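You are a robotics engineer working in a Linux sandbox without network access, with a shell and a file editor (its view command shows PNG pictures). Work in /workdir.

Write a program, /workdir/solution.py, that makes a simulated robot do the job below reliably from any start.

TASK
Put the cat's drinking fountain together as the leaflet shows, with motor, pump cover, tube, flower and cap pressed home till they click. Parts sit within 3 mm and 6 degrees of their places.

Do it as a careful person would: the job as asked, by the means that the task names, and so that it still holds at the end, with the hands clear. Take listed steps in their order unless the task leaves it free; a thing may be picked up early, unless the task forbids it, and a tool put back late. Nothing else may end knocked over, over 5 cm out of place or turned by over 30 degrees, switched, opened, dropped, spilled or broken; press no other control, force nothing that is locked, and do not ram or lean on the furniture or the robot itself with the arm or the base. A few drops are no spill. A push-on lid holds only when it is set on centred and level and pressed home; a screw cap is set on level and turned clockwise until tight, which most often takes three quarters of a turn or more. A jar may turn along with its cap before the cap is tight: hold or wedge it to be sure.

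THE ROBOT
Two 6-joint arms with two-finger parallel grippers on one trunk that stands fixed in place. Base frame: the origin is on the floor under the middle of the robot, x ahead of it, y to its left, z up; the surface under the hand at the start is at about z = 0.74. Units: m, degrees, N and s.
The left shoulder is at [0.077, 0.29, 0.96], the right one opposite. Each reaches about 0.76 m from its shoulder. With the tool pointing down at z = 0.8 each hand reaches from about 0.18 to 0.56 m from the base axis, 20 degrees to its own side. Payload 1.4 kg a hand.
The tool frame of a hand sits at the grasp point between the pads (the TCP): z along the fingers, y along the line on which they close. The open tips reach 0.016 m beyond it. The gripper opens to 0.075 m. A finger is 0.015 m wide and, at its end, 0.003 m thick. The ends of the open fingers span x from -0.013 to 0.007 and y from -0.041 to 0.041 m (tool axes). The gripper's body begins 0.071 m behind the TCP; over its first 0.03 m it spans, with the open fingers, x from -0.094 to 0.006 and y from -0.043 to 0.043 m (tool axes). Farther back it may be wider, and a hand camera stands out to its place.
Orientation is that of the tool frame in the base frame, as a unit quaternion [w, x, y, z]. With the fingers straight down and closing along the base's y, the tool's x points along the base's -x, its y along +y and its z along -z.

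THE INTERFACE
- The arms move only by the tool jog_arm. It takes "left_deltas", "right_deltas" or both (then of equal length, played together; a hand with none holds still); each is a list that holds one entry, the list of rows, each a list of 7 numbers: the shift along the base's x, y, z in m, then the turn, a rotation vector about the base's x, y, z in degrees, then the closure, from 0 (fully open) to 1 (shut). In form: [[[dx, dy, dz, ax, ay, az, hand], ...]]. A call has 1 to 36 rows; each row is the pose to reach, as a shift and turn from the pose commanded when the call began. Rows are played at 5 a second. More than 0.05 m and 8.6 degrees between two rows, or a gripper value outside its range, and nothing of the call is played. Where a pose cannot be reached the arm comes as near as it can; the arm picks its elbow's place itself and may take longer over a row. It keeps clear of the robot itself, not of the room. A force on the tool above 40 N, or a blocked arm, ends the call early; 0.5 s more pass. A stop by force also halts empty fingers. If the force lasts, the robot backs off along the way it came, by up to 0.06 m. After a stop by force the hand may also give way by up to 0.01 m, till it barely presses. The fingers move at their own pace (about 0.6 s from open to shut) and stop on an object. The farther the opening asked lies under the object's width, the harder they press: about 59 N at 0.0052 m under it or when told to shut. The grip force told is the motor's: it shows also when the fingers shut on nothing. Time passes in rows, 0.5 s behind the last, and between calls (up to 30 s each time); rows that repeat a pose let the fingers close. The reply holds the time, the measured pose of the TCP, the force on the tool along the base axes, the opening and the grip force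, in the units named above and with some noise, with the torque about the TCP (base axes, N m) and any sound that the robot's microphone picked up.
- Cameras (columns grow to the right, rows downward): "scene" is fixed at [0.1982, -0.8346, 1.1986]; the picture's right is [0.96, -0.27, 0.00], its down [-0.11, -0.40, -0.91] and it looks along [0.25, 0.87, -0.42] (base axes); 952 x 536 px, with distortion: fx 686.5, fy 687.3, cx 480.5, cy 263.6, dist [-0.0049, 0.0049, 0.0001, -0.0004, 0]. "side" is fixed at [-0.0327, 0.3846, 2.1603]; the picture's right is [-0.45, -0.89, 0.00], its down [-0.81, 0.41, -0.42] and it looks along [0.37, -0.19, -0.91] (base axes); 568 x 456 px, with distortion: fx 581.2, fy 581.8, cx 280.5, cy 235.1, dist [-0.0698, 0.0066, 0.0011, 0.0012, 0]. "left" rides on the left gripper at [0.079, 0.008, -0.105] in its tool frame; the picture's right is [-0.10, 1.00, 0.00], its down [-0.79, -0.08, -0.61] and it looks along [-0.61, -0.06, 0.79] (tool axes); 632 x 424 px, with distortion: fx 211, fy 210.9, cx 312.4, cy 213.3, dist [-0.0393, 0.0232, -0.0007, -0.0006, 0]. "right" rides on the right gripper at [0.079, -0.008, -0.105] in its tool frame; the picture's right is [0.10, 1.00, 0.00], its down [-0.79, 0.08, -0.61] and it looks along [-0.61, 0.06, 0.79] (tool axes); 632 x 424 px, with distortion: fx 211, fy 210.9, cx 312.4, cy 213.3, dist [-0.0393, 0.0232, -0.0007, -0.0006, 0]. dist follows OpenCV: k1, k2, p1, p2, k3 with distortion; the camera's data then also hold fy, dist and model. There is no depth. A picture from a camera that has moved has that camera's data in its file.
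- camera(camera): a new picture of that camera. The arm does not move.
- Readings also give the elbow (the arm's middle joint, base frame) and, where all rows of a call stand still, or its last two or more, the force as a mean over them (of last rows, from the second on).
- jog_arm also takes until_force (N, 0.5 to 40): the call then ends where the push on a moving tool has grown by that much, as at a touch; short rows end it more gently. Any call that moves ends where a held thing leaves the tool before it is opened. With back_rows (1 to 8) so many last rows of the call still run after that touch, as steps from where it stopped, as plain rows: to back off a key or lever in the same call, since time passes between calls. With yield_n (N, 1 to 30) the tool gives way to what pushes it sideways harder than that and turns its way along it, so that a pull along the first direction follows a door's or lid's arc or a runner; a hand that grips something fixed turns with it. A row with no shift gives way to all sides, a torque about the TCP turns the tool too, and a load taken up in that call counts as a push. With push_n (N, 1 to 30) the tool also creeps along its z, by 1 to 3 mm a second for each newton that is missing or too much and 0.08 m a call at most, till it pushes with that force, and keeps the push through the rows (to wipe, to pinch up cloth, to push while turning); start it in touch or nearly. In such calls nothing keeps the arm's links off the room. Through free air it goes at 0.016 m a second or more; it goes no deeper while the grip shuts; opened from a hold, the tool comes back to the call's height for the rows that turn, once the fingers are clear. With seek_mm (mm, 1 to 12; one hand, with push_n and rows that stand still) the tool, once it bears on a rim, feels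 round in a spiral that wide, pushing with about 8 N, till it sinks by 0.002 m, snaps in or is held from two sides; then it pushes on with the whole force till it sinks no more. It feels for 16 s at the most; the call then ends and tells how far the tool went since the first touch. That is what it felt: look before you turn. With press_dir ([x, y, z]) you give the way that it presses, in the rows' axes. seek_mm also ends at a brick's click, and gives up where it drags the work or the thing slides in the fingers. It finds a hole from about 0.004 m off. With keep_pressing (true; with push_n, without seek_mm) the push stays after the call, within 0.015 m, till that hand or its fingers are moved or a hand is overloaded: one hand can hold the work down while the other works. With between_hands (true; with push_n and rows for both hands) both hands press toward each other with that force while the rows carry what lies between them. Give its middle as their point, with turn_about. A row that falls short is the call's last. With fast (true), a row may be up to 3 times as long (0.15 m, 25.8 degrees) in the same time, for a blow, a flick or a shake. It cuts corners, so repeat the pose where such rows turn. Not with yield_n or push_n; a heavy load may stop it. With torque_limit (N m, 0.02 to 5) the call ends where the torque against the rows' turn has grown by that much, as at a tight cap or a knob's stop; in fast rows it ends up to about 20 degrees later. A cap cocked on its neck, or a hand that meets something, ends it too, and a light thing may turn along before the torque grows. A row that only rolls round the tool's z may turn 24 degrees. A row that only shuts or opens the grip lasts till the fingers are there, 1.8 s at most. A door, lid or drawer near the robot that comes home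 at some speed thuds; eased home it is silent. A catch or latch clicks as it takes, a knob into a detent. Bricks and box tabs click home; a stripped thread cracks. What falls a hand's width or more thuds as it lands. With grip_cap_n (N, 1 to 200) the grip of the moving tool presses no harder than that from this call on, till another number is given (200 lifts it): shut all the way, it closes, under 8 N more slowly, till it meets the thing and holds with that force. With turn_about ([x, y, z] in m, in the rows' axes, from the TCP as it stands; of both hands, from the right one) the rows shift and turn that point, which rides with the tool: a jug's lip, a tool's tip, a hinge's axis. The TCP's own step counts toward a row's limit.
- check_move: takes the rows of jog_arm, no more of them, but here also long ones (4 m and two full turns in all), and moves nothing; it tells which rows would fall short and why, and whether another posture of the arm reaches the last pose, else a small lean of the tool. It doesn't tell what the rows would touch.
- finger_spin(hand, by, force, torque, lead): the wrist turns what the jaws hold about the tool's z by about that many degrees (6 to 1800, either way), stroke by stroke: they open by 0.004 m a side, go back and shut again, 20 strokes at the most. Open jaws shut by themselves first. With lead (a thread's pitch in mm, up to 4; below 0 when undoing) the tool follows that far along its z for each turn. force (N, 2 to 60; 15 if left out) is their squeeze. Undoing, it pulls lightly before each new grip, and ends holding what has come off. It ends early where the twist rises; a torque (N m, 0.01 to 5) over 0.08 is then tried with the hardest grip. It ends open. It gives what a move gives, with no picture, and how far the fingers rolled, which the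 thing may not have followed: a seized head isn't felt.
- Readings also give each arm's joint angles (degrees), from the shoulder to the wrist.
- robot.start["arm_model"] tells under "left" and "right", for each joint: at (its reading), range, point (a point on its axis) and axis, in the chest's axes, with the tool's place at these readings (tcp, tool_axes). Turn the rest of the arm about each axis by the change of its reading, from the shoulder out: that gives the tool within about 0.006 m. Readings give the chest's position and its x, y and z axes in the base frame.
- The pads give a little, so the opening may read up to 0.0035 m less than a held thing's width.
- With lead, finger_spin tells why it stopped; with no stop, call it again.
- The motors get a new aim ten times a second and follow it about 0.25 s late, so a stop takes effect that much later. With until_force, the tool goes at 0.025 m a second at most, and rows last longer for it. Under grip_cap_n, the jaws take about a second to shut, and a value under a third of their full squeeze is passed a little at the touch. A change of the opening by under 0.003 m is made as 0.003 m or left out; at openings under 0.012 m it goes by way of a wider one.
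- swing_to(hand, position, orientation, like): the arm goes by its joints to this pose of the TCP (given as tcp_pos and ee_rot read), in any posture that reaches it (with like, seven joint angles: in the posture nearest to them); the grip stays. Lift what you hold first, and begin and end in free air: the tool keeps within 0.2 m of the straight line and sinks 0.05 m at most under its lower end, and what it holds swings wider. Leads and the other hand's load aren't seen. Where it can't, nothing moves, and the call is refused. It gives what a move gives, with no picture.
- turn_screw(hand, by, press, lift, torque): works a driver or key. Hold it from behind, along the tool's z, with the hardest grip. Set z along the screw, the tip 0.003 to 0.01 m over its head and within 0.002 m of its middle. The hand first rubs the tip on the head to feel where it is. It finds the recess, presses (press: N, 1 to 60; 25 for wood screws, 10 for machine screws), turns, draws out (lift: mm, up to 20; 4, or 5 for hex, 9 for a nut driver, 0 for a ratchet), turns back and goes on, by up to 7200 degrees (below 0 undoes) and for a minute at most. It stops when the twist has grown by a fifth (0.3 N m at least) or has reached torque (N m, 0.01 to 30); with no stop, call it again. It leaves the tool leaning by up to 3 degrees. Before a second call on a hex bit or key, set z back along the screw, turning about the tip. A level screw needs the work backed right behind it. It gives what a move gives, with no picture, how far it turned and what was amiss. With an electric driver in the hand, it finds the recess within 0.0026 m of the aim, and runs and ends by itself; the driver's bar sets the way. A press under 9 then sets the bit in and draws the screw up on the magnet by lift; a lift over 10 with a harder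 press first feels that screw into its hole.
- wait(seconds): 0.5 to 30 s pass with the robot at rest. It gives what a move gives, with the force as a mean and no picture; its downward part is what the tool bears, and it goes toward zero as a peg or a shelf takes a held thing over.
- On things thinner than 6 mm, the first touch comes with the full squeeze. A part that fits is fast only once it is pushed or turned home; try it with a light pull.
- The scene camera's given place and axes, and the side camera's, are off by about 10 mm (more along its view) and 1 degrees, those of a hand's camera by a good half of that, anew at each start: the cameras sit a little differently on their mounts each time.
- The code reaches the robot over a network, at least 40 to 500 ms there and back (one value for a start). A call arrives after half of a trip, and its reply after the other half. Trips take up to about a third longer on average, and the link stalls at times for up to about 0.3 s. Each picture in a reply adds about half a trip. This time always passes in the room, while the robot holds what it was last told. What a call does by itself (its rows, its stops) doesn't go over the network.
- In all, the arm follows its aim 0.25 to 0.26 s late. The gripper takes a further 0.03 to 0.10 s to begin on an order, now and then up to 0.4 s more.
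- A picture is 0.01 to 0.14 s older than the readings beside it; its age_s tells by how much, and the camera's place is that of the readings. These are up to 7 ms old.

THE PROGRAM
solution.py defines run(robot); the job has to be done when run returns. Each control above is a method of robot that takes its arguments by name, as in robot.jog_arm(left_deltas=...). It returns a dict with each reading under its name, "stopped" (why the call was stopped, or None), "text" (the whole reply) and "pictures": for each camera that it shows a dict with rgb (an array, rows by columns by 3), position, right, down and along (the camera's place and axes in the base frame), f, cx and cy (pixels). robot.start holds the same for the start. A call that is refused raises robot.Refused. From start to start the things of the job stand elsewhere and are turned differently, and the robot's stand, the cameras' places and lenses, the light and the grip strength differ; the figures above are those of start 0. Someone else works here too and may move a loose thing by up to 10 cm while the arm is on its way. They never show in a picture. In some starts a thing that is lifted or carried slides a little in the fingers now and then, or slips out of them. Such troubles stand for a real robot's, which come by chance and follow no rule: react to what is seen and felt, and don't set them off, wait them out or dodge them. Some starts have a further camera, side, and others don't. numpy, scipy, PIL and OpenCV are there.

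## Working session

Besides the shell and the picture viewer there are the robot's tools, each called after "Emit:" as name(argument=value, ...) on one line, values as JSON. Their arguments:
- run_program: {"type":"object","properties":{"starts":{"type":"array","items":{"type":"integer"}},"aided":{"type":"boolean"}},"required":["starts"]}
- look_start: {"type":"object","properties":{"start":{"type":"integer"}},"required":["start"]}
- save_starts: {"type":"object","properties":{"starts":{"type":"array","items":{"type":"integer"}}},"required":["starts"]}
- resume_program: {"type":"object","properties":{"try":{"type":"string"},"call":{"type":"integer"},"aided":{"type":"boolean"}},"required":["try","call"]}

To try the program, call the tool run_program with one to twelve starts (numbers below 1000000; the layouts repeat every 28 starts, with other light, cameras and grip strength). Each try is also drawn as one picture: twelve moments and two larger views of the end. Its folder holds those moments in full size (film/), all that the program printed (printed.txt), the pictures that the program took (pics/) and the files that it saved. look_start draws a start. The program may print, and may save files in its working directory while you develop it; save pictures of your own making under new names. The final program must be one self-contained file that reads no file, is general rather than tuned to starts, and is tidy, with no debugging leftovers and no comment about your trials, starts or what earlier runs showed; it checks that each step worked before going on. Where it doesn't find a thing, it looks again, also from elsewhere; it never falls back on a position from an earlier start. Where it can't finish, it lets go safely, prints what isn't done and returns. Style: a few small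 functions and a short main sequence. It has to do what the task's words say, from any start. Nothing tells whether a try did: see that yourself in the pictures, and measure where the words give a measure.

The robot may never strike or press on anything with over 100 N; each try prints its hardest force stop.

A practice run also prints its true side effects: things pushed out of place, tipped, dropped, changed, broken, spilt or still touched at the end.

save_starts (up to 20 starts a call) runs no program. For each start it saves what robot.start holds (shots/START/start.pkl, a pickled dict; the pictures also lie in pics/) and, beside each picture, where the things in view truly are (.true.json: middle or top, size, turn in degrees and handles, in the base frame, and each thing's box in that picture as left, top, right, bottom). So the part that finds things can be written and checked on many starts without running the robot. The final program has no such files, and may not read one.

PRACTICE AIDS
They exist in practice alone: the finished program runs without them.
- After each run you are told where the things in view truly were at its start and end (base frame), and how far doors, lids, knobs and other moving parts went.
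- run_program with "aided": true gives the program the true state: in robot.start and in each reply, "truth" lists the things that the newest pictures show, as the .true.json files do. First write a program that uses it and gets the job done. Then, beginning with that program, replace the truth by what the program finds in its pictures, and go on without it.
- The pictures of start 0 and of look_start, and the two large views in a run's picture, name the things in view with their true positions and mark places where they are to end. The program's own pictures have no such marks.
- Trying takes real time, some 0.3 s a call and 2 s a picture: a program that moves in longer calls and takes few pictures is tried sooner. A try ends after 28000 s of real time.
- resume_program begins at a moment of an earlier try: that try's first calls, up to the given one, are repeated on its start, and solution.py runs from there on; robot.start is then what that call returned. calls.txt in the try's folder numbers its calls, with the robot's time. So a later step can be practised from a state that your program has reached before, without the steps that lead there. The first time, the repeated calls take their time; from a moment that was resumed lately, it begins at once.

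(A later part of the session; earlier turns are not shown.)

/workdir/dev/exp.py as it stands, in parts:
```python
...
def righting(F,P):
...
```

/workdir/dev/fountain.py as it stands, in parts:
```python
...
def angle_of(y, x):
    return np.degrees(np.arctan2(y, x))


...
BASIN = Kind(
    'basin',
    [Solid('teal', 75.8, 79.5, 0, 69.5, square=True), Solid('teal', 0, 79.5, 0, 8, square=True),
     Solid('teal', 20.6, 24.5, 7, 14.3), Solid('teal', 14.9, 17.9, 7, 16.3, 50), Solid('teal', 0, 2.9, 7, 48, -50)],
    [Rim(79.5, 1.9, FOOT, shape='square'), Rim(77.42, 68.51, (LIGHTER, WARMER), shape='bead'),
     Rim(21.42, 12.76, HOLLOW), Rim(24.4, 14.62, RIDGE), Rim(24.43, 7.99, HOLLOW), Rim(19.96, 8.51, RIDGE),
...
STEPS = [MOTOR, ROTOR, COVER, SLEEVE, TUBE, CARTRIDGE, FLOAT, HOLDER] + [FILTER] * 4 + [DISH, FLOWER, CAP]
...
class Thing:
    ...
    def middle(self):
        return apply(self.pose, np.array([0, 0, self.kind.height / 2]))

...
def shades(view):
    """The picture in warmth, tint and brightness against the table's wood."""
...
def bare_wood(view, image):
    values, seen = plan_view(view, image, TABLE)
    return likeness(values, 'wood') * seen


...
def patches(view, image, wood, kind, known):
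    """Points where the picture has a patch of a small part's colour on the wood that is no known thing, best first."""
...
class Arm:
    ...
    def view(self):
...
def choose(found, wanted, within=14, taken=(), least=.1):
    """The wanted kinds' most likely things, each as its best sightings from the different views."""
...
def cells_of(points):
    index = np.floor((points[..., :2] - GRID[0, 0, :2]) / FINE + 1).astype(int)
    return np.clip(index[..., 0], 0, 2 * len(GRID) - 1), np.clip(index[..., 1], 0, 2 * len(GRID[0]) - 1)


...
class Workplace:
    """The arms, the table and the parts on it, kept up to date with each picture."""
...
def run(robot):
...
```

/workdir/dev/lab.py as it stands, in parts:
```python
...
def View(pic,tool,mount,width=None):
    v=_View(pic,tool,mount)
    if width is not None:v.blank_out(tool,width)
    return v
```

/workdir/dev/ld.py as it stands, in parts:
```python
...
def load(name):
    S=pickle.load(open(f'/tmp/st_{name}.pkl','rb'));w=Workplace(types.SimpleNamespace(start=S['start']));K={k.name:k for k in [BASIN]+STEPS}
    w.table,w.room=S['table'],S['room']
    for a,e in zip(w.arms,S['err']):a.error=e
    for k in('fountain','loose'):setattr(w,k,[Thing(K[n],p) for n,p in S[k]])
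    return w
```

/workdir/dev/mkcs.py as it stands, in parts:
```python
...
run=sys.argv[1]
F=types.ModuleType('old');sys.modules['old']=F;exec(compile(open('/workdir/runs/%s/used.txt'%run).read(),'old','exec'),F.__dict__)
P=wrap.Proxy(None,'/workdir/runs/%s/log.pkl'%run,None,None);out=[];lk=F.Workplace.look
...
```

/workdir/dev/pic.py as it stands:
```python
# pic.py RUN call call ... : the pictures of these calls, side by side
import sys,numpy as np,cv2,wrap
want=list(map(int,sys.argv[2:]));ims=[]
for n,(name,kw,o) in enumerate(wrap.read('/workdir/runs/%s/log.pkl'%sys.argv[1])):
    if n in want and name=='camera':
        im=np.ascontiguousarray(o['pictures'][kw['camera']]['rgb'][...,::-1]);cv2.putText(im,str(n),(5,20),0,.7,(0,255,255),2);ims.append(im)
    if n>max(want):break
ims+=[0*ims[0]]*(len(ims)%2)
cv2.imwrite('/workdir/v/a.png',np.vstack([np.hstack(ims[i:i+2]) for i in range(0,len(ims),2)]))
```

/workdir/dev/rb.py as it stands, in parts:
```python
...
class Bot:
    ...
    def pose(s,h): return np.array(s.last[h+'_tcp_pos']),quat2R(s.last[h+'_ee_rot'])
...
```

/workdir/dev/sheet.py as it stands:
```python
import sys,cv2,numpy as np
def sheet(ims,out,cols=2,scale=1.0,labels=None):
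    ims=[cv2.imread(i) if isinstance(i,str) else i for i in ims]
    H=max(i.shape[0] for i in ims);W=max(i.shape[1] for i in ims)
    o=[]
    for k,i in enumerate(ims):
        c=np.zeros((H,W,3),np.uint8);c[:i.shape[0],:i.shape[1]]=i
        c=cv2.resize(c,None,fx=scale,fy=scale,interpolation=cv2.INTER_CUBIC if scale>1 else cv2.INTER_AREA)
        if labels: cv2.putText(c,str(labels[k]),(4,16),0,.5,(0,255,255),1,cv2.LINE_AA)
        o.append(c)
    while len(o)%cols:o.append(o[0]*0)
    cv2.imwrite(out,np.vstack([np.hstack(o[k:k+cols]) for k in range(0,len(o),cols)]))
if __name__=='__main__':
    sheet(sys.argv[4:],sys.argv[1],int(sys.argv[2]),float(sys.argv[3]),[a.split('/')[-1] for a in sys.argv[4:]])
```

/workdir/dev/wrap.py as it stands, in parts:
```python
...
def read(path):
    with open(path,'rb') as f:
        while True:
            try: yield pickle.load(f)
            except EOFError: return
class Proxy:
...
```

```bash
cd /workdir/dev; timeout 100 env PYTHONPATH=.:$PYTHONPATH python pic.py 042_start168 68 70 73 48; cat ../src/f_survey.py; sed -n 76,175p ../src/b_parts.py
```

```text
# ---------------------------------------------------------------- surveying the table

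def spot_of(sighting, error):
    """Where a sighted thing's middle lies in the plane, if the arm's readings have this error."""
    thing, view = sighting.thing, sighting.view
    tool = view.arm.truly(view.reading, error)
    eye, middle = apply(tool @ inv(view.tool), np.array([view.eye, thing.middle]))
    return at_level(eye, middle, Thing(thing.kind, resting(thing.kind, thing.tilt)).middle[2])[:2]


def agree(one, other, within):
    axis = 2 if one.lying else 0
    turned_alike = one.pose[:3, axis] @ other.pose[:3, axis] > .9 or not (one.lying or one.kind is BASIN)
    return (one.kind is other.kind and one.tilt == other.tilt and turned_alike
            and norm(one.middle - other.middle) < within)


def choose(found, wanted, within=14, taken=(), least=.1):
    """The wanted kinds' most likely things, each as its best sightings from the different views."""
    groups, ranked = [], sorted(found, key=lambda other: other.quality)
    for seed in found:
        alike = [other for other in ranked if agree(seed.thing, other.thing, within)]
        groups.append(sorted({other.view: other for other in alike}.values(), key=lambda other: -other.quality))
    wanted, taken, chosen = list(wanted), list(taken), []
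    for group in sorted(groups, key=lambda group: -sum(sighting.quality ** 2 for sighting in group)):
        thing = group[0].thing
        if thing.kind in wanted and apart(thing, taken) and sum(sighting.quality ** 2 for sighting in group) > least:
            wanted.remove(thing.kind)
            taken.append(thing)
            chosen.append(group)
    return chosen


def calibrate(arms, views):
    """Finds the arms' errors roughly, as those that put each part in one place from all views."""
    marks = (SLEEVE, FLOAT, CARTRIDGE, CAP, FLOWER, MOTOR, COVER, HOLDER, DISH)
    found = [sighting for view in views for sighting in sightings(view, marks)]
    groups = choose([sighting for sighting in found if sighting.quality > .3], marks, within=70)

    def misfit(values):
        errors = dict(zip(arms, values.reshape(2, 9) * ARM_DOUBT))
        spots = [np.array([spot_of(sighting, errors[sighting.view.arm]) for sighting in group]) for group in groups]
        drift = [step_between(view.reading, view.arm.truly(view.reading, errors[view.arm]))[:3] for view in views]
        return np.concatenate([(spot - spot.mean(0)).ravel() / 2.5 for spot in spots] + [values, np.ravel(drift) / 12])

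    values = least_squares(misfit, np.zeros(18), loss='soft_l1', max_nfev=12).x
    for arm, error in zip(arms, values.reshape(2, 9) * ARM_DOUBT):
        arm.error, arm.error_spread = error, np.diag(ARM_DOUBT / 3) ** 2


def at_rest(thing, spot):
    """The pose in which a thing comes to rest on the table at this spot."""
    axis = thing.pose[:3, 2 if thing.lying else 0]
    return shift(*spot) @ turn('z', angle_of(axis[1], axis[0])) @ resting(thing.kind, thing.tilt)


def settled(sighting):
    return at_rest(sighting.thing, spot_of(sighting, sighting.view.arm.error))
ROTOR = Kind(
    'rotor', [Solid('pale', 0, 11.34, 16.5, 29), Solid('black', 0, 6.04, 0, 17)],
    [Rim(6.02, .23, HOLLOW), Rim(11.48, 18.04, RIDGE), Rim(11.5, 28.74, RIDGE, shape='blades')],
    width=23, grip=20, mouth=38, home=20.5, turns=(0, 15, 30), tilts=(0, 74, 180), under=4)
COVER = Kind(
    'pump cover', [Solid('grey', 0, 19.87, 0, 22), Solid('grey', 3.2, 5.85, 21, 34)],
    [Rim(19.88, -.06, FOOT), Rim(19.8, 21.37, TOP), Rim(5.88, 22.05, HOLLOW), Rim(5.85, 32.96, TOP),
     Rim(3.15, 34.11, HOLLOW)],
    width=40, grip=8, mouth=49.5, home=32, faces=((22, 22),), tilts=(0, 90, 141), under=18,
    underside=(Rim(16.9, 0, FOOT),))
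SLEEVE = Kind(
    'sleeve', [Solid('blue', 20.6, 27.92, 0, 32)],
    [Rim(28.01, .31, FOOT), Rim(27.82, 31.69, TOP), Rim(20.59, 31.92, HOLLOW)],
    width=56, grip=17, mouth=54, home=14.8, tilts=(0, 90), underside=(Rim(20.6, 0, FOOT),))
TUBE = Kind(
    'tube', [Solid('pale', 6.3, 9.01, 2, 76), Solid('white', 6.3, 14, 0, 3)],
    [Rim(13.93, .7, RIDGE), Rim(14.07, 2.87, RIDGE), Rim(8.88, 75.14, TOP), Rim(6.06, 76.16, HOLLOW),
     Rim(7.2, 0, FOOT)],
    width=18, grip=50, mouth=66, home=54, faces=((3, 22.5), (76, 10)), tilts=(94, 0))
CARTRIDGE = Kind(
    'cartridge', [Solid('beige', 0, 13.95, 0, 42)],
    [Rim(13.94, 1.09, FOOT), Rim(13.67, 41.09, TOP)],
    width=28, grip=32, mouth=16.3, home=8, proud=5.5, seats=((50, 0),), tilts=(0, 90, 180), under=15,
    mark=(42, 7.5, 11.5))
FLOAT = Kind(
    'float', [Solid('red', 3.6, 12.77, 0, 18)],
    [Rim(12.77, .02, FOOT), Rim(12.78, 17.52, TOP), Rim(3.5, 17.83, HOLLOW)],
    width=26, grip=8, mouth=48, home=8, drop=25, seats=((-50, 0),), tilts=(0, 90), underside=(Rim(3.5, 0, FOOT),))
HOLDER = Kind(
    'filter holder',
    [Solid('pale', 70.5, 75.4, 0, 18, square=True), Solid('white', 75, 80, 10.5, 13, square=True),
     Solid('white', 0, 75, 0, 3, square=True), Solid('white', 10, 14, 2, 26.6)]
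    + [Solid('white', 21.6, 24.5, 2, 7, x, y) for x, y in CORNERS],
    [Rim(80.21, 13.2, FOOT, shape='square'), Rim(75.54, 18.34, RIDGE, shape='square'),
     Rim(70.6, 18.35, HOLLOW, shape='square'), Rim(9.9, 26.56, HOLLOW), Rim(13.93, 26.19, TOP),
     Rim(13.67, 2.47, HOLLOW)]
    + [rim._replace(x=x, y=y) for x, y in CORNERS
       for rim in (Rim(21.61, 7.43, HOLLOW), Rim(24.64, 7.37, RIDGE), Rim(14.99, 2.64, HOLLOW, dots=8))],
    width=28, grip=10, mouth=130, home=59)
FILTER = Kind(
    'filter', [Solid('white', 0, 17.8, 0, 16.7), Solid('green', 0, 20.6, 0, 16.6)],
    [Rim(20.55, .73, FOOT), Rim(20.52, 16.56, TOP), Rim(17.8, 16.46, RIDGE)],
    width=42, grip=7, mouth=66.5, home=62, seats=CORNERS, tilts=(0, 90, 180), under=4, mark=(16.6, 19.3, 10))
DISH = Kind(
    'dish',
    [Solid('grey', 78, 80, 0, 21, square=True), Solid('grey', 0, 80, 0, 17.7, square=True),
     Solid('grey', 10, 13.97, 17, 35)],
    [Rim(79.86, 20.43, FOOT, shape='square'), Rim(79.84, .01, FOOT, shape='square'), Rim(10.02, 35.22, HOLLOW),
     Rim(13.94, 34.58, TOP), Rim(50.14, 17.35, HOLLOW, dots=16), Rim(62.17, 17.33, HOLLOW, dots=24)],
    width=28, grip=21, mouth=116, home=72.7, proud=1.7)
FLOWER = Kind(
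    'flower', [Solid('white', 0, 26.5, 15, 18.6), Solid('white', 0, 13.24, 0, 16), Solid('white', 0, 5.35, 18, 26.7)],
    [Rim(27.98, 18.29, FOOT, shape='petals'), Rim(5.51, 26.4, TOP), Rim(5.42, 18.85, HOLLOW)],
    width=11, grip=20, mouth=130, home=117.6, proud=6.3, faces=((18.6, 17),), turns=(0, 15, 30), tilts=(0, 47, 180),
    under=13, underside=(Rim(13.24, 0, FOOT), Rim(9.2, 0, FOOT), Rim(27.98, 15, FOOT, shape='petals')))
CAP = Kind(
    'cap', [Solid('yellow', 0, 10.75, 0, 15.5)],
    [Rim(10.71, .19, FOOT), Rim(10.68, 15.37, TOP)],
    width=22, grip=4.5, mouth=144, home=136, faces=((15.5, 4),), tilts=(0, 90, 180), under=4,
    underside=(Rim(5.5, 0, FOOT),), mark=(0, 3, 8.3))
STEPS = [MOTOR, ROTOR, COVER, SLEEVE, TUBE, CARTRIDGE, FLOAT, HOLDER] + [FILTER] * 4 + [DISH, FLOWER, CAP]


@dataclass(eq=False)
class Thing:
    kind: Kind
    pose: np.ndarray        # of the middle of its foot, z along its axis
    failed: tuple = ()      # the arms and the tool's orientations with which it could not be taken
    doubtful: bool = False  # whether it may lie another way up than it is taken to
    misses: int = 0         # how many pictures in a row should have shown it and did not

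    @property
    def middle(self):
        return apply(self.pose, np.array([0, 0, self.kind.height / 2]))

    @property
    def tilt(self):
        return min(self.kind.tilts, key=lambda tilt: abs(np.cos(np.radians(tilt)) - self.pose[2, 2]))

    @property
    def lying(self):
        return 0 < self.tilt < 180

    @property
    def upturned(self):
        return self.tilt > 120

    def edges(self, eye):
        """Its edges, in its own frame, for an eye there: points, directions along and outward, sides."""
        rims = self.kind.rims
        if self.tilt > 0:
            rims = [rim for rim in rims if rim.shape != 'blades'] + [*self.kind.underside]
        pieces = [rim_points(rim, eye) for rim in rims] + [flank_points(solid, eye) for solid in self.kind.solids]
        points, along, outward, sides = map(np.concatenate, zip(*pieces))
        return points, along, outward, sides * (self.pose[2, 2] > .6)


def spread(solid, flat):
    """How far points (x, y) lie from a solid's axis, in its own sense: round or square."""
    x, y = flat[..., 0] - solid.x, flat[..., 1] - solid.y
```

View /workdir/v/a.png

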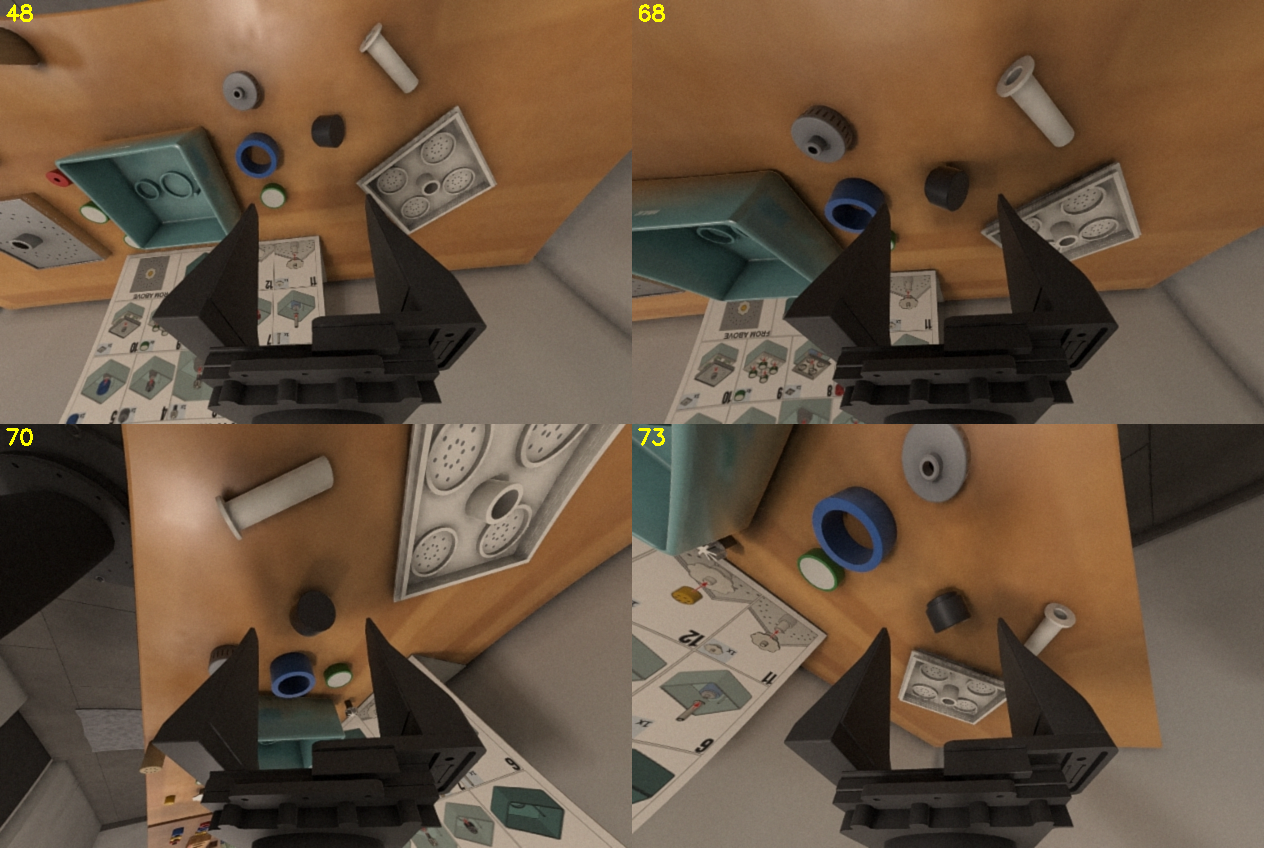

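```bash
cd /workdir/dev; cat > ex1.py <<'E'
# ex1.py RUN : replays a run and prints what examine finds, with the present code and with more tilts
from lab import *
import wrap,dataclasses
np.set_printoptions(precision=2,suppress=True,linewidth=200)
P=wrap.Proxy(None,'/workdir/runs/%s/log.pkl'%sys.argv[1],int(sys.argv[2]),None)
g0=F.guesses;store=[]
def guesses(view,kinds,known,area):
    if sys._getframe(1).f_code.co_name=='examine':
        store.append(dict(n=P.n,rgb=np.uint8(view.rgb),f=view.focal,c=view.centre,lens=view.lens,tool=view.tool,mount=view.mount,clear=view.clear,kind=kinds[0].name,known=[(t.kind.name,t.pose) for t in known],area=area,truth=P.truth))
    return g0(view,kinds,known,area)
F.guesses=guesses
try:F.run(P)
except wrap.End as e:print(e)
pickle.dump(store,open('/tmp/ex_%s.pkl'%sys.argv[1],'wb'));print(len(store),[u for u in P.truth if 'motor' in u['name']])
E
timeout 560 env PYTHONPATH=.:$PYTHONPATH python ex1.py 042_start168 170 | cut -c1-400; sed -n 175,265p ../src/b_parts.py
```

```text
Trying again: the left arm was stopped
Trying again: the motor is not where it was
Trying again: the motor is not where it was
Trying again: the motor is not where it was
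Trying again: the motor is not where it was
upto
12 [{'name': 'pump motor', 'centre': [0.468, 0.297, 0.762], 'size': [0.04, 0.04, 0.03], 'yaw': 129.0, 'tilt': 125, 'foot_top_z': [0.732, 0.791]}]
    x, y = flat[..., 0] - solid.x, flat[..., 1] - solid.y
    return np.maximum(abs(x), abs(y)) if solid.square else np.hypot(x, y)


def outside(solid, points):
    """How far points (in the thing's frame) lie outside a solid, taken without its hole."""
    return np.maximum(spread(solid, points) - solid.outer, abs(points[..., 2] - (solid.low + solid.high) / 2)
                      - (solid.high - solid.low) / 2)


def resting(kind, tilt=0):
    """The pose of a part that rests on the table with its middle over the origin."""
    pose = turn('y', tilt) @ shift(z=-kind.height / 2)
    corners = np.array([(solid.outer, 0, z) for solid in kind.solids for z in (solid.low, solid.high)])
    return raised(pose, TABLE - apply(pose, corners)[:, 2].min())


def hits(solid, points, eye, slack):
    """Which lines of sight from the points to the eye pass through the solid, shrunk by slack."""
    way = eye - points
    way = np.where(abs(way) < 1e-6, 1e-6, way)
    reach = solid.outer - slack
    a = ([solid.x - reach, solid.y - reach, solid.low + slack] - points) / way
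    b = ([solid.x + reach, solid.y + reach, solid.high - slack] - points) / way
    first, last = np.maximum(np.minimum(a, b).max(1), 0), np.minimum(np.maximum(a, b).min(1), 1)
    nearest = (([solid.x, solid.y] - points[:, :2]) * way[:, :2]).sum(1) / (way[:, :2] ** 2).sum(1)
    at_first, at_last, at_nearest = (spread(solid, points + way * t[:, None])
                                     for t in (first, last, np.clip(nearest, first, last)))
    inside_hole = np.maximum(at_first, at_last) < solid.inner + slack if solid.inner else False
    return (last > first) & (solid.square | (at_nearest < reach)) & ~np.asarray(inside_hole)


def rim_points(rim, eye):
    """Points along a rim with their outward directions."""
    radius, spacing = rim.radius, 2.5
    if rim.shape in ('square', 'bead'):
        along = np.arange(10 - radius, radius - 9, spacing)
        outward, sides = np.tile([1.0, 0, 0], (len(along), 1)), 4
        points = np.c_[np.full(len(along), radius), along, 0 * along]
    elif rim.shape == 'petals':
        arc = np.radians(np.arange(-40, 41, 16))
        outward, sides = np.c_[np.cos(arc), np.sin(arc), 0 * arc], 8
        points = 10 * outward + [radius - 10, 0, 0]
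    elif rim.shape == 'blades':
        along, face = np.tile([5.5, 7, 8.5, 10], 2), np.repeat([1.0, -1], 4)
        outward, sides = np.c_[0 * face, face, 0 * face], 8
        points = np.c_[along, .7 * face, 0 * face]
    elif rim.dots:
        arc = np.radians(np.arange(0, 360 * (norm(eye) < (400 if rim.dots > 8 else 260)), 60))
        outward, sides = np.c_[np.cos(arc), np.sin(arc), 0 * arc], rim.dots
        points = (2 if rim.dots > 8 else 1.4) * outward + [radius, 0, 0]
    else:
        outward, sides = np.array([[1.0, 0, 0]]), max(12, int(2 * np.pi * radius / spacing))
        points = radius * outward
    turns = turn('z', (np.arange(sides) + (rim.shape == 'petals') / 2) * 360 / sides)
    points = apply(turns, points).reshape(-1, 3) + [rim.x, rim.y, rim.height]
    outward = apply(turns, outward).reshape(-1, 3)
    along = np.cross([0, 0, 1], outward)
    if rim.shape == 'bead':
        upward = unit(np.cross(along, eye - points))
        points = points + 1.8 * upward * np.sign(upward[:, 2:])
    near = (outward * (eye - points)).sum(1, keepdims=True) > 0
    return points, along, outward, np.where(near, *rim.sides)


def flank_points(solid, eye):
    """Points along the two lines where a round solid's wall turns away from the eye."""
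    toward = eye[:2] - [solid.x, solid.y]
    heights = np.arange(solid.low + 2.5, solid.high - 1, 1.8)
    if solid.square or norm(toward) < 1.2 * solid.outer or len(heights) < 4:
        heights = heights[:0]
    spread_by = np.arccos(min(1, solid.outer / (norm(toward) + 1e-9)))
    arc = np.repeat(np.arctan2(toward[1], toward[0]) + np.array([spread_by, -spread_by]), len(heights))
    outward = np.c_[np.cos(arc), np.sin(arc), 0 * arc]
    points = solid.outer * outward + np.c_[solid.x + 0 * arc, solid.y + 0 * arc, np.tile(heights, 2)]
    return points, 0 * points + [0, 0, 1], outward, 0 * points


def hidden(points, eye, things, owner=None):
    """Which points the things hide from the eye."""
    behind = np.zeros(len(points), bool)
    rays = unit(points - eye)
    for thing in things:
        near = norm(np.cross(rays, thing.middle - eye), axis=1) < 1.5 * thing.kind.radius + thing.kind.height / 2
        if near.any():
            frame, slack = inv(thing.pose), .6 if thing is owner else -.5
            for solid in thing.kind.solids:
                behind[near] |= hits(solid, apply(frame, points[near]), apply(frame, eye), slack)
    return behind
```

```bash
cd /workdir/dev; cat > ex2.py <<'E'
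from lab import *
import dataclasses
np.set_printoptions(precision=2,suppress=True,linewidth=200)
K={k.name:k for k in [BASIN]+STEPS}
S=pickle.load(open('/tmp/ex_%s.pkl'%sys.argv[1],'rb'))
for tilts in eval(sys.argv[2]):
  kind=dataclasses.replace(K[S[0]['kind']],tilts=tilts)
  for i in range(0,len(S),3):
    found=[]
    for e in S[i:i+3]:
        v=View(dict(rgb=e['rgb'],f=e['f'][0],fy=e['f'][1],cx=e['c'][0],cy=e['c'][1],dist=e['lens']),e['tool'],e['mount']);v.clear=e['clear']
        known=[Thing(K[n],p) for n,p in e['known']]
        found+=guesses(v,[kind],known,e['area'])
    out=[]
    for tilt in tilts:
        c=choose([s for s in found if s.thing.tilt==tilt],[kind],taken=known,least=0)
        if c:out.append('%d: %.2f %s hd %.0f'%(tilt,sum(s.quality**2 for s in c[0]),np.array([s.quality for s in c[0]]),angle_of(c[0][0].thing.pose[1,2],c[0][0].thing.pose[0,2])))
    print(e['n'],' | '.join(out))
E
timeout 560 env PYTHONPATH=.:$PYTHONPATH python ex2.py 042_start168 "[(0,90,180),(0,90,124,180)]"; ls /tmp/*.pkl | head -50; ls *.py | tr '\n' ' '
```

```text
73 90: 0.14 [0.27 0.21 0.17] hd -12 | 180: 0.08 [0.16 0.16 0.15] hd 119
104 90: 0.14 [0.28 0.21 0.13] hd -11 | 180: 0.09 [0.2  0.17 0.15] hd -98
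133 90: 0.17 [0.26 0.24 0.22] hd -14 | 180: 0.02 [0.14] hd -63
164 90: 0.13 [0.26 0.18 0.17] hd -12 | 180: 0.09 [0.25 0.16] hd 115
73 90: 0.07 [0.27] hd -12 | 124: 1.13 [0.66 0.62 0.57] hd -86
104 90: 0.12 [0.28 0.21] hd -11 | 124: 1.54 [0.83 0.72 0.57] hd -86 | 180: 0.04 [0.21] hd -96
133 90: 0.17 [0.26 0.24 0.22] hd -14 | 124: 1.23 [0.73 0.62 0.55] hd -86
164 90: 0.10 [0.26 0.17] hd -12 | 124: 1.44 [0.75 0.72 0.6 ] hd -86 | 180: 0.07 [0.26] hd 112
/tmp/cs_038_start117.pkl
/tmp/cs_038_start128.pkl
/tmp/cs_038_start131.pkl
/tmp/cs_038_start133.pkl
/tmp/cs_038_start136.pkl
/tmp/cs_038_start137.pkl
/tmp/cs_038_start138.pkl
/tmp/cs_038_start139.pkl
/tmp/cs_039_start133.pkl
/tmp/cs_039_start136.pkl
/tmp/cs_039_start140.pkl
/tmp/cs_039_start141.pkl
/tmp/cs_039_start142.pkl
/tmp/cs_039_start148.pkl
/tmp/cs_039_start150.pkl
/tmp/cs_039_start151.pkl
/tmp/ex_042_start168.pkl
/tmp/st_038_start136_20.pkl
/tmp/st_038_start136_672.pkl
aa.py ba.py baapply.py c1.py c2.py c3.py c4.py c5.py c6.py c7.py cl.py cr.py cr2.py cr3.py cs.py cs1.py cs2.py ct1.py ct2.py d1.py d2.py dsl.py e1.py e2.py ed.py el.py ev.py ex1.py ex2.py exp.py f1.py fdl.py ff.py ff2.py fountain.py fx.py g1.py g10.py g2.py g3.py g5.py g6.py g7.py g8.py g9.py gh.py h1.py h2.py hd.py hd2.py hd3.py hd4.py hd5.py hs.py k2.py kin.py kp.py kp2.py kp3.py kp4.py lab.py ld.py lf.py lg.py lint.py m1.py mem.py mkcs.py mkct.py mkds.py mkfd.py mkhd.py mo.py mo2.py mo3.py mock.py mod.py ms.py ms2.py mv.py oor.py pic.py pr.py pr2.py pr3.py pr4.py pr5.py pr6.py pr7.py pr8.py pre.py probe7.py probe8.py prof.py prof2.py pz.py rb.py rect.py replay.py same.py sh2.py sh3.py sh4.py sh5.py sheet.py show.py sk.py sk2.py sl.py st.py stub.py sv.py sv2.py svb.py t1.py t10.py t11.py t12.py t13.py t14.py t15.py t2.py t3.py t4.py t5.py t6.py t7.py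 t8.py t9.py tf.py tj.py tj2.py tl.py tm.py tm2.py tz.py vis.py w1.py w2.py w3.py w4.py wrap.py 
```

```bash
cd /workdir/runs; grep -h " examined" 0*/trace.txt | awk '{n=NF; k=$3; if($3=="pump"){k="cover";print k,$5,$7} else print k,$4,$6}' | sort | uniq -c | awk '{printf "%s:%s->%s(x%s)  ",$2,$3,$4,$1}'; echo; grep -h "=>" 03*/printed.txt | cut -c1-220 | head -50
```

```text
cap:0->0(x5)  cap:180->180(x2)  cap:90->90(x4)  cartridge:0->0(x4)  cartridge:180->157(x1)  cartridge:180->180(x1)  cartridge:90->90(x5)  cover:0->0(x4)  cover:141->141(x2)  cover:90->90(x4)  filter:0->0(x28)  filter:180->180(x2)  filter:90->90(x2)  float:0->0(x4)  float:90->90(x4)  flower:0->0(x14)  flower:47->47(x2)  motor:0->0(x6)  motor:180->159(x1)  motor:180->180(x1)  motor:90->90(x5)  rotor:0->0(x7)  rotor:180->150(x1)  rotor:180->180(x1)  rotor:74->74(x9)  rotor:74->90(x2)  sleeve:0->0(x3)  sleeve:0->180(x1)  sleeve:90->90(x2)  
cartridge #108-184 true [(157, [539, -580, 769])] [180] [90] [] => [(0, [314, -276, 761])] []
flower #208-217 true [(0, [495, -535, 753])] [] => [(0, [495, -535, 753])] []
sleeve #244-286 true [(90, [349, 602, 768])] [90] [] => [(0, [318, 454, 756])] []
float #310-353 true [(90, [452, -501, 753])] [90] [] => [(0, [315, -327, 749])] []
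rotor #391-436 true [(90, [400, 536, 751])] [74] [] => [(0, [319, 339, 755])] []
flower #473-484 true [(0, [305, -218, 753])] [] => [(0, [305, -218, 753])] []
cap #109-189 true [(180, [515, -552, 748])] [180] [90] [] => [(0, [349, -446, 748])] []
motor #274-350 true [(159, [518, -528, 765])] [180] [90] [] => [(0, [376, -501, 755])] []
pump cover #434-513 true [(141, [397, 315, 756])] [141] [90] [] => [(0, [376, 310, 757])] []
filter #577-624 true [(180, [517, -554, 748])] [180] [] => [] []
rotor #648-687 true [(74, [444, 119, 750])] [74] [] => [(0, [348, 253, 755])] []
cartridge #86-199 true [(180, [310, -257, 761])] [180] [90] [90] [] => [(0, [323, 183, 761])] []
flower #222-233 true [(0, [333, -364, 753])] [] => [(0, [333, -364, 753])] []
sleeve #259-304 true [(90, [323, -128, 768])] [90] [] => [(180, [462, -190, 756])] []
float #328-373 true [(90, [318, -157, 753])] [90] [] => [(0, [427, -84, 749])] []
rotor #406-451 true [(74, [495, 344, 750])] [74] [] => [(0, [308, 366, 755])] []
flower #505-515 true [(0, [496, -532, 753])] [] => [(0, [496, -532, 753])] []
cap #112-195 true [(180, [451, -525, 748])] [180] [90] [] => [(0, [344, -304, 748])] []
motor #279-395 true [(180, [388, -494, 755])] [180] [90] [90] [] => [(0, [465, -417, 755])] []
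pump cover #457-536 true [(141, [455, -513, 756])] [141] [90] [] => [(0, [375, -162, 757])] []
filter #619-661 true [(180, [537, -579, 748])] [180] [] => [] []
rotor #686-729 true [(74, [489, 367, 750])] [74] [] => [(0, [348, 284, 755])] []
flower #58-67 true [(0, [576, -576, 753])] [] => [(0, [576, -576, 753])] []
rotor #152-260 true [(150, [459, -528, 763])] [180] [74] [74] [] => [(0, [525, -419, 755])] []
tube #283-343 true [(0, [316, 310, 778])] [] => [(0, [316, 310, 778])] []
flower #370-380 true [(0, [422, -201, 753])] [] => [(0, [422, -201, 753])] []
flower #54-64 true [(0, [376, -333, 753])] [] => [(0, [376, -333, 753])] []
tube #90-151 true [(0, [347, 310, 778])] [] => [(0, [347, 310, 778])] ['tube']
flower #81-528 the flower is not where it was the flower is not where it was the flower is not where it was the flower is not where it was the flower is not where it was the flower is not where it was the flower is not w
flower #53-63 true [(0, [374, -277, 753])] [] => [(0, [374, -277, 753])] []
tube #88-107 true [(0, [347, 337, 778])] [] => [(0, [347, 337, 778])] []
rotor #164-240 true [(180, [437, 309, 754])] [180] [74] [] => [(0, [428, 87, 755])] []
flower #256-267 true [(0, [374, -277, 753])] [] => [(0, [374, -277, 753])] []
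```

```bash
cd /workdir/runs; grep -H "flower #81-528" 03*/printed.txt | sed 's/the flower is not where it was//g' | cut -c1-300; f=$(grep -l "flower #81-528" 03*/printed.txt | xargs dirname); grep "LOSE\|TROUBLE\|PUT_DOWN\|RELEASE" $f/trace.txt | head -12 | cut -c1-160; grep -A3 "^#746" 029_start79/trace.txt | cut -c1-200; grep "LOSE\|examined" 029_start79/trace.txt | tail -5
```

```text
035_start47/printed.txt:flower #81-528             => [(47, [507, -19, 758])] ['flower']
#37 PUT_DOWN  right [495.5 -45.4 772.8]
#48 RELEASE right 75
#51 LOSE flower [483.6 -52.  758.8] true off [23.4 33.  -0.8]
#74 LOSE flower [616.5 232.5 758.8] true off [-109.5 -251.5   -0.8]
#81 TROUBLE Trouble the flower is not where it was
#122 LOSE flower [627.2   0.7 758.8] true off [-120.2  -19.7   -0.8]
#131 TROUBLE Trouble the flower is not where it was
#156 LOSE flower [620.  230.2 758.8] true off [-113.  -249.2   -0.8]
#163 TROUBLE Trouble the flower is not where it was
#193 LOSE flower [624.   -0.  758.8] true off [-117.   -19.    -0.8]
#200 TROUBLE Trouble the flower is not where it was
#227 LOSE flower [616.  252.3 758.8] true off [-109.  -271.3   -0.8]
#746    jog r travel [ 437.9 -515.1  832.8] lag [0. 0. 0.] F -0.5 w 0.0 relerr [ 25.2  18.5 -53.3] foot 55.4/-10 tilt 0.5/160 stopped in row 10 (right hand): the held thing left the tool; the commande
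#746 TROUBLE Trouble the right arm was stopped
#746 LET_GO  right
#747    jog r let_go [ 437.9 -514.6  832.4] lag [ 0.  -0.5  0.4] F -0.1 w 0.0 relerr [ 25.1  18.  -52.9] foot 55.0/-10 tilt 0.5/160
#747 LOSE flower [ 441.3 -516.3  808.4] true off [ 28.7  21.3 -53.4]
#747 RELEASE  right 16.0
#481 LOSE filter holder [535.  322.9 864.7] true off [  19.    -2.9 -111.7]
#747 LOSE flower [ 441.3 -516.3  808.4] true off [ 28.7  21.3 -53.4]
```

```bash
cd /workdir/dev; grep -n " look " ../runs/035_start47/trace.txt | awk -F'[#  ]+' '$2>48 && $2<82{printf "%s ",$2}'; echo; grep -n " look " ../runs/029_start79/trace.txt | awk -F'[#  ]+' '$2>746 && $2<800{printf "%s ",$2}'; echo; tail -3 ../runs/029_start79/printed.txt; cat > pic2.py <<'E'
# pic2.py RUN:call RUN:call ... : pictures of several runs
import sys,numpy as np,cv2,wrap,collections
want=collections.defaultdict(list)
for a in sys.argv[1:]:r,n=a.split(':');want[r].append(int(n))
ims=[]
for r,w in want.items():
  for n,(name,kw,o) in enumerate(wrap.read('/workdir/runs/%s/log.pkl'%r)):
    if n in w and name=='camera':
        im=np.ascontiguousarray(o['pictures'][kw['camera']]['rgb'][...,::-1]);cv2.putText(im,'%s %d'%(r,n),(5,20),0,.6,(0,255,255),2);ims.append(im)
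    if n>max(w):break
ims+=[0*ims[0]]*(len(ims)%2)
cv2.imwrite('/workdir/v/a.png',np.vstack([np.hstack(ims[i:i+2]) for i in range(0,len(ims),2)]))
E
```

```text
51 53 55 57 60 62 64 66 68 70 72 74 76 78 81 
752 754 757 759 761 767 769 774 776 778 783 785 787 792 794 796 798 
Trying again: the right hand met something
Not fitted: flower, cap
calls 906 real 1578 cpu 83
```

```bash
cd /workdir/dev; timeout 200 env PYTHONPATH=.:$PYTHONPATH python pic2.py 035_start47:53 035_start47:55 035_start47:57 035_start47:76 029_start79:752 029_start79:757
```

```text
(no output)
```

View /workdir/v/a.png

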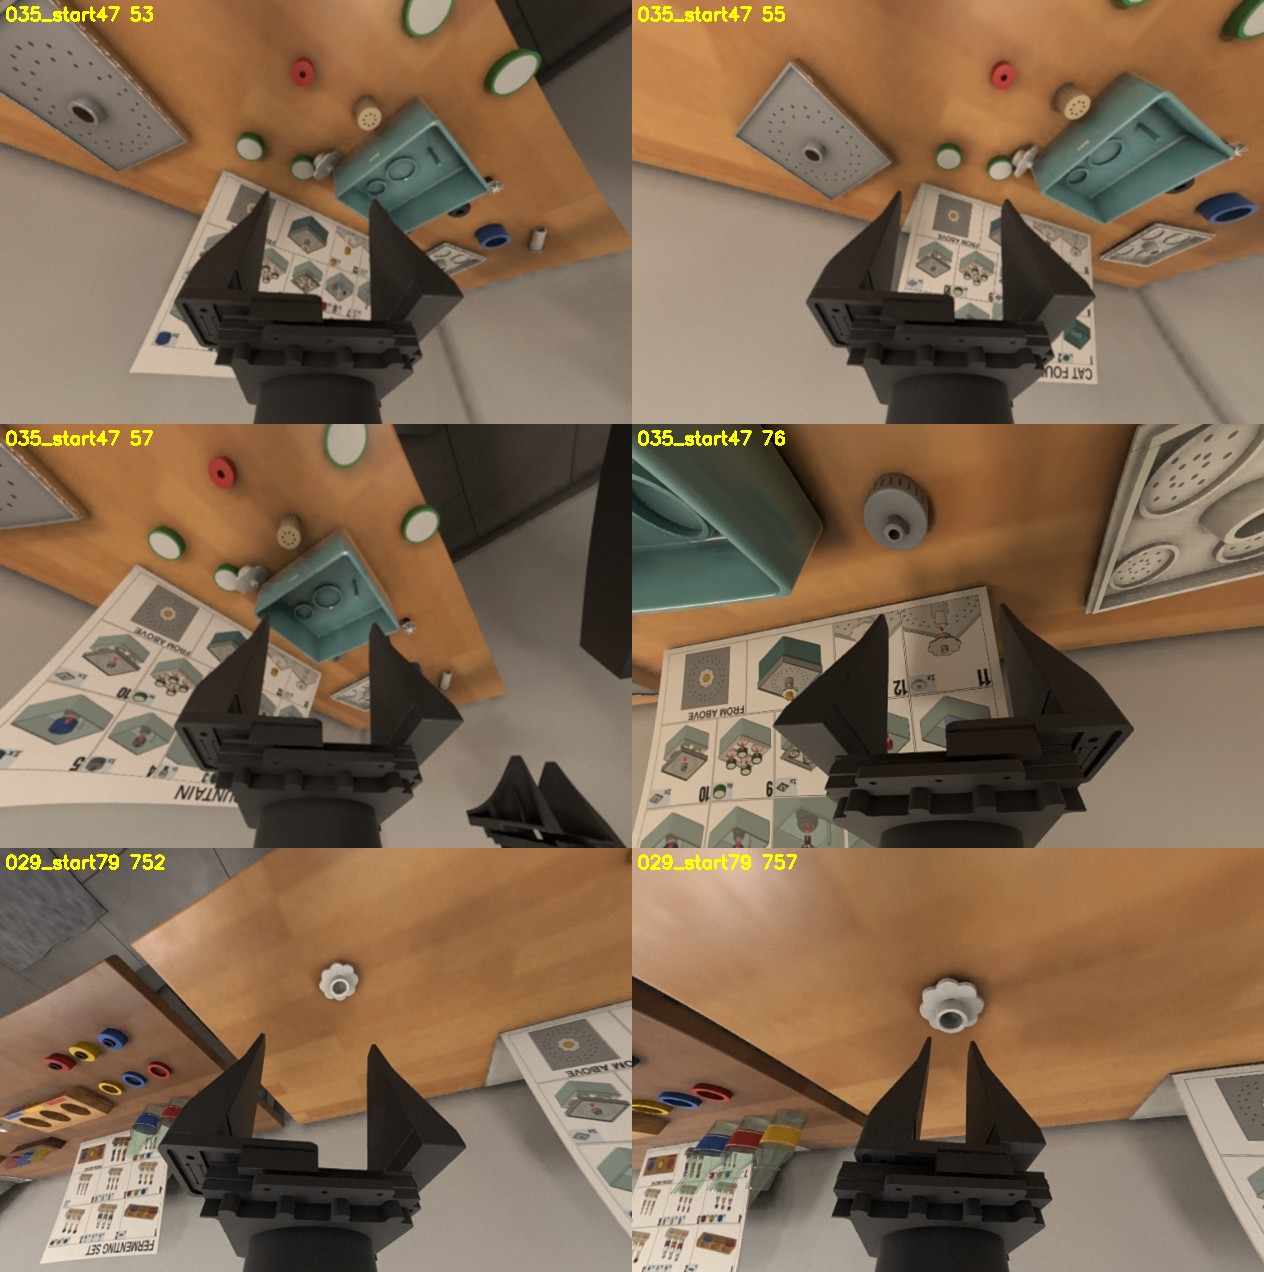

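```bash
cd /workdir/dev; cat > ex3.py <<'E'
# ex3.py RUN upto : replays a run with the code it used and stores the views of its examinations (or all after a call)
import sys,os,types,numpy as np,wrap,io,contextlib,pickle
run,upto=sys.argv[1],int(sys.argv[2]);after=int(sys.argv[3]) if len(sys.argv)>3 else None
F=types.ModuleType('old');sys.modules['old']=F;exec(compile(open('/workdir/runs/%s/used.txt'%run).read(),'old','exec'),F.__dict__)
P=wrap.Proxy(None,'/workdir/runs/%s/log.pkl'%run,upto,None);store=[]
def keep(view,kind,known,area):store.append(dict(n=P.n,rgb=np.uint8(view.rgb),f=view.focal,c=view.centre,lens=view.lens,tool=view.tool,mount=view.mount,clear=view.clear,kind=kind,known=[(t.kind.name,t.pose) for t in known],area=area,truth=P.truth))
if after:
    m0=F.Workplace.match
    def match(w,view,*a):
        m0(w,view,*a)
        if P.n>=after:keep(view,sys.argv[4],[t for t in w.things if t.kind.name!=sys.argv[4]],w.table)
    F.Workplace.match=match
else:
    g0=F.guesses
    def guesses(view,kinds,known,area):
        if sys._getframe(1).f_code.co_name=='examine':keep(view,kinds[0].name,known,area)
        return g0(view,kinds,known,area)
    F.guesses=guesses
import exp
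try:
    with contextlib.redirect_stdout(io.StringIO()):
        if run.startswith('035'):os.makedirs('/tmp/'+run,exist_ok=True);os.chdir('/tmp/'+run);exp.righting(F,P)
        else:F.run(P)
except BaseException as e:print(repr(e))
pickle.dump(store,open('/tmp/ex_%s.pkl'%run,'wb'));print(len(store),[e['n'] for e in store],[u for u in P.truth if 'flower' in u['name']])
E
ls ../runs/029_start79 ../runs/035_start47 | tr '\n' ' '; (timeout 560 env PYTHONPATH=.:$PYTHONPATH python ex3.py 029_start79 790 750 flower | cut -c1-400) & timeout 560 env PYTHONPATH=/workdir/dev:$PYTHONPATH python ex3.py 035_start47 280 | cut -c1-400; wait
```

```text
../runs/029_start79: calls.txt film film.png log.pkl pics printed.txt solution.py trace.txt used.txt  ../runs/035_start47: calls.txt film film.png log.pkl pics printed.txt solution.py trace.txt used.txt End('upto')
13 [752, 754, 757, 759, 761, 767, 769, 774, 776, 778, 783, 785, 787] [{'name': 'flower spout', 'centre': [0.478, -0.494, 0.753], 'size': [0.054, 0.054, 0.027], 'yaw': 79.0, 'tilt': 180, 'foot_top_z': [0.74, 0.767]}]
End('upto')
16 [76, 78, 81, 126, 128, 131, 158, 160, 163, 195, 197, 200, 229, 231, 234, 280] [{'name': 'flower spout', 'centre': [0.507, -0.019, 0.758], 'size': [0.054, 0.054, 0.027], 'yaw': 84.0, 'tilt': 47, 'foot_top_z': [0.725, 0.792]}]
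```

```bash
cd /workdir/dev; timeout 560 env PYTHONPATH=.:$PYTHONPATH python ex2.py 035_start47 "[(0,47,180)]"; timeout 560 env PYTHONPATH=.:$PYTHONPATH python ex2.py 029_start79 "[(0,47,180)]"
```

```text
81 0: 0.15 [0.36 0.16] hd -23 | 47: 0.28 [0.38 0.34 0.14] hd 3 | 180: 0.06 [0.24] hd 169
131 0: 0.01 [0.11 0.02] hd 159 | 47: 0.03 [0.14 0.12] hd 6 | 180: 0.01 [0.08 0.07] hd -89
163 0: 0.07 [0.24 0.12] hd -34 | 47: 0.08 [0.25 0.15] hd -14 | 180: 0.03 [0.14 0.09 0.07] hd 58
200 0: 0.01 [0.12] hd -80 | 47: 0.11 [0.27 0.19] hd 3 | 180: 0.01 [0.08 0.05] hd -23
234 0: 0.08 [0.24 0.1  0.1 ] hd 176 | 47: 0.10 [0.28 0.16] hd 2 | 180: 0.03 [0.14 0.12] hd -119
280 0: 0.01 [0.08] hd 64 | 47: 0.11 [0.33] hd 2
757 0: 0.21 [0.28 0.27 0.25] hd -107 | 47: 0.28 [0.39 0.37] hd -5 | 180: 2.61 [0.99 0.98 0.83] hd -166
767 0: 0.16 [0.35 0.14 0.11] hd 176 | 47: 0.03 [0.14 0.08 0.07] hd -79 | 180: 0.51 [0.71 0.08] hd 171
776 0: 0.30 [0.43 0.32 0.09] hd 114 | 47: 0.05 [0.16 0.14 0.05] hd -120 | 180: 0.64 [0.59 0.54] hd -127
785 0: 0.37 [0.43 0.42 0.06] hd 173 | 47: 0.07 [0.21 0.17] hd -19 | 180: 1.01 [0.73 0.69] hd -141
787 0: 0.09 [0.3] hd 164 | 47: 0.03 [0.18] hd -128 | 180: 0.02 [0.14] hd -45
```

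```bash
cd /workdir/dev; cp /tmp/ex_035_start47.pkl /tmp/ex_035_close.pkl; timeout 560 env PYTHONPATH=/workdir/dev:$PYTHONPATH python ex3.py 035_start47 75 51 flower | cut -c1-200; cat > ex4.py <<'E'
from lab import *
np.set_printoptions(precision=1,suppress=True,linewidth=200)
K={k.name:k for k in [BASIN]+STEPS}
S=pickle.load(open('/tmp/ex_%s.pkl'%sys.argv[1],'rb'));kind=K[S[0]['kind']];found=[]
for e in S:
    v=View(dict(rgb=e['rgb'],f=e['f'][0],fy=e['f'][1],cx=e['c'][0],cy=e['c'][1],dist=e['lens']),e['tool'],e['mount']);v.clear=e['clear']
    known=[Thing(K[n],p) for n,p in e['known']];im=shades(v)
    pa=[(p[:2],round(float(s),2)) for p,s in patches(v,im,bare_wood(v,im),kind,known) if e['area'][cells_of(p)]][:5]
    g=guesses(v,[kind],known,e['area']);found+=g
    print(e['n'],*pa,'|',*['%s t%d %.2f'%(s.thing.middle[:2],s.thing.tilt,s.quality) for s in g[9::10]])
for c in choose(found,[kind]*4,taken=known,least=0):print(c[0].thing.middle,c[0].thing.tilt,sum(s.quality**2 for s in c))
print([(t.kind.name,t.middle[:2]) for t in known if norm(t.middle[:2]-[507,-19])<130])
E
timeout 560 env PYTHONPATH=.:$PYTHONPATH python ex4.py 035_start47 | sed 's/array//g'
```

```text
End('upto')
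12 [51, 53, 55, 57, 60, 62, 64, 66, 68, 70, 72, 74] [{'name': 'flower spout', 'centre': [0.507, -0.019, 0.758], 'size': [0.054, 0.054, 0.027], 'yaw': 84.0, 'tilt': 47, 'foot_top_z': [0.725, 0.792]}]
51 (([520., -40.]), 0.86) (([ 516., -104.]), 0.83) (([576.,   0.]), 0.82) (([ 548., -136.]), 0.81) (([ 600., -196.]), 0.68) | [530.2 -55.3] t0 0.23 [ 508.5 -105. ] t180 0.23 [483.9 -76.6] t47 0.09
53 (([508., -28.]), 2.18) (([ 780., -400.]), 1.92) (([616.,  56.]), 1.87) (([ 620., -136.]), 1.76) (([620., -40.]), 1.66) | [505.3 -23.5] t47 0.45 [ 778.8 -385.9] t47 0.08 [600.7  50.2] t47 0.25
55 (([504., -28.]), 2.51) (([616., 124.]), 2.01) (([ 780., -504.]), 1.89) (([ 624., -140.]), 1.8) (([612., 220.]), 1.63) | [504.7 -24.3] t47 0.46 [604.2 113.2] t47 0.20 [ 777.5 -491.5] t47 0.11
57 (([508., -24.]), 2.07) (([612.,  24.]), 1.86) (([ 620., -136.]), 1.73) (([612., 244.]), 1.28) (([612., 124.]), 1.28) | [505.8 -22.8] t47 0.42 [606.2  28.3] t180 0.08 [ 624.9 -128.5] t47 0.14
60 (([572., 716.]), 1.82) (([616., 264.]), 1.81) (([616., 128.]), 1.11) (([696., 712.]), 1.05) (([632., 712.]), 1.02) | [569.  730.1] t0 0.03 [613.8 263.5] t47 0.19 [625.9 134.3] t0 0.14
62 (([620.,  16.]), 1.71) (([620.,  64.]), 1.66) (([624., -48.]), 1.27) (([616., 148.]), 1.13) (([756., 304.]), 1.12) | [613.2  20.8] t47 0.15 [625.1  61.2] t47 0.25 [615.2 -41.1] t47 0.13
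64 (([ 624., -128.]), 1.93) (([612.,  56.]), 1.83) (([616.,  16.]), 1.7) (([616., -80.]), 1.57) (([620., -36.]), 1.49) | [ 628.5 -127.1] t47 0.19 [598.8  53.8] t47 0.28 [600.1  17.1] t47 0.18
66 (([620.,  16.]), 1.79) (([616.,  64.]), 1.73) (([612., 256.]), 1.7) (([616., 144.]), 1.6) (([620., -40.]), 1.55) | [601.8  20.5] t47 0.17 [600.3  67.2] t47 0.19 [624.6 251.6] t180 0.19
68 (([608., 244.]), 1.86) (([444., 716.]), 1.84) (([616.,  20.]), 1.7) (([612.,  56.]), 1.61) (([620., -60.]), 1.48) | [611.4 246.7] t47 0.19 [441.3 729. ] t0 0.03 [599.6  32.1] t47 0.28
70 (([448., 720.]), 1.13) (([284., 724.]), 0.71) | [445.9 717.8] t47 0.04 [278.7 700.8] t47 0.02
72 (([604., 212.]), 1.64) (([604., 256.]), 1.58) (([492., -36.]), 0.61) | [598.1 201.9] t47 0.19 [601.5 254.2] t47 0.28 [487.9 -41.1] t47 0.13
74 (([608., 240.]), 1.82) (([612., 124.]), 1.4) (([604., 176.]), 1.05) (([308., 728.]), 0.95) | [595.  248.1] t47 0.18 [610.9 124.5] t47 0.26 [600.  183.1] t47 0.22
[504.7 -24.3 759.1] 47 0.5865316412316309
[598.8  53.8 758.7] 47 0.19458719231194133
[601.5 254.2 759.9] 47 0.19322140076299754
[599.6  32.1 758.5] 47 0.1653244752589085
[('basin', ([444.8,  88.3])), ('float', ([ 423.4, -117.7])), ('cartridge', ([409.4, -29.4])), ('filter', ([ 554.2, -130.7])), ('filter', ([538.3, -42.7]))]
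```

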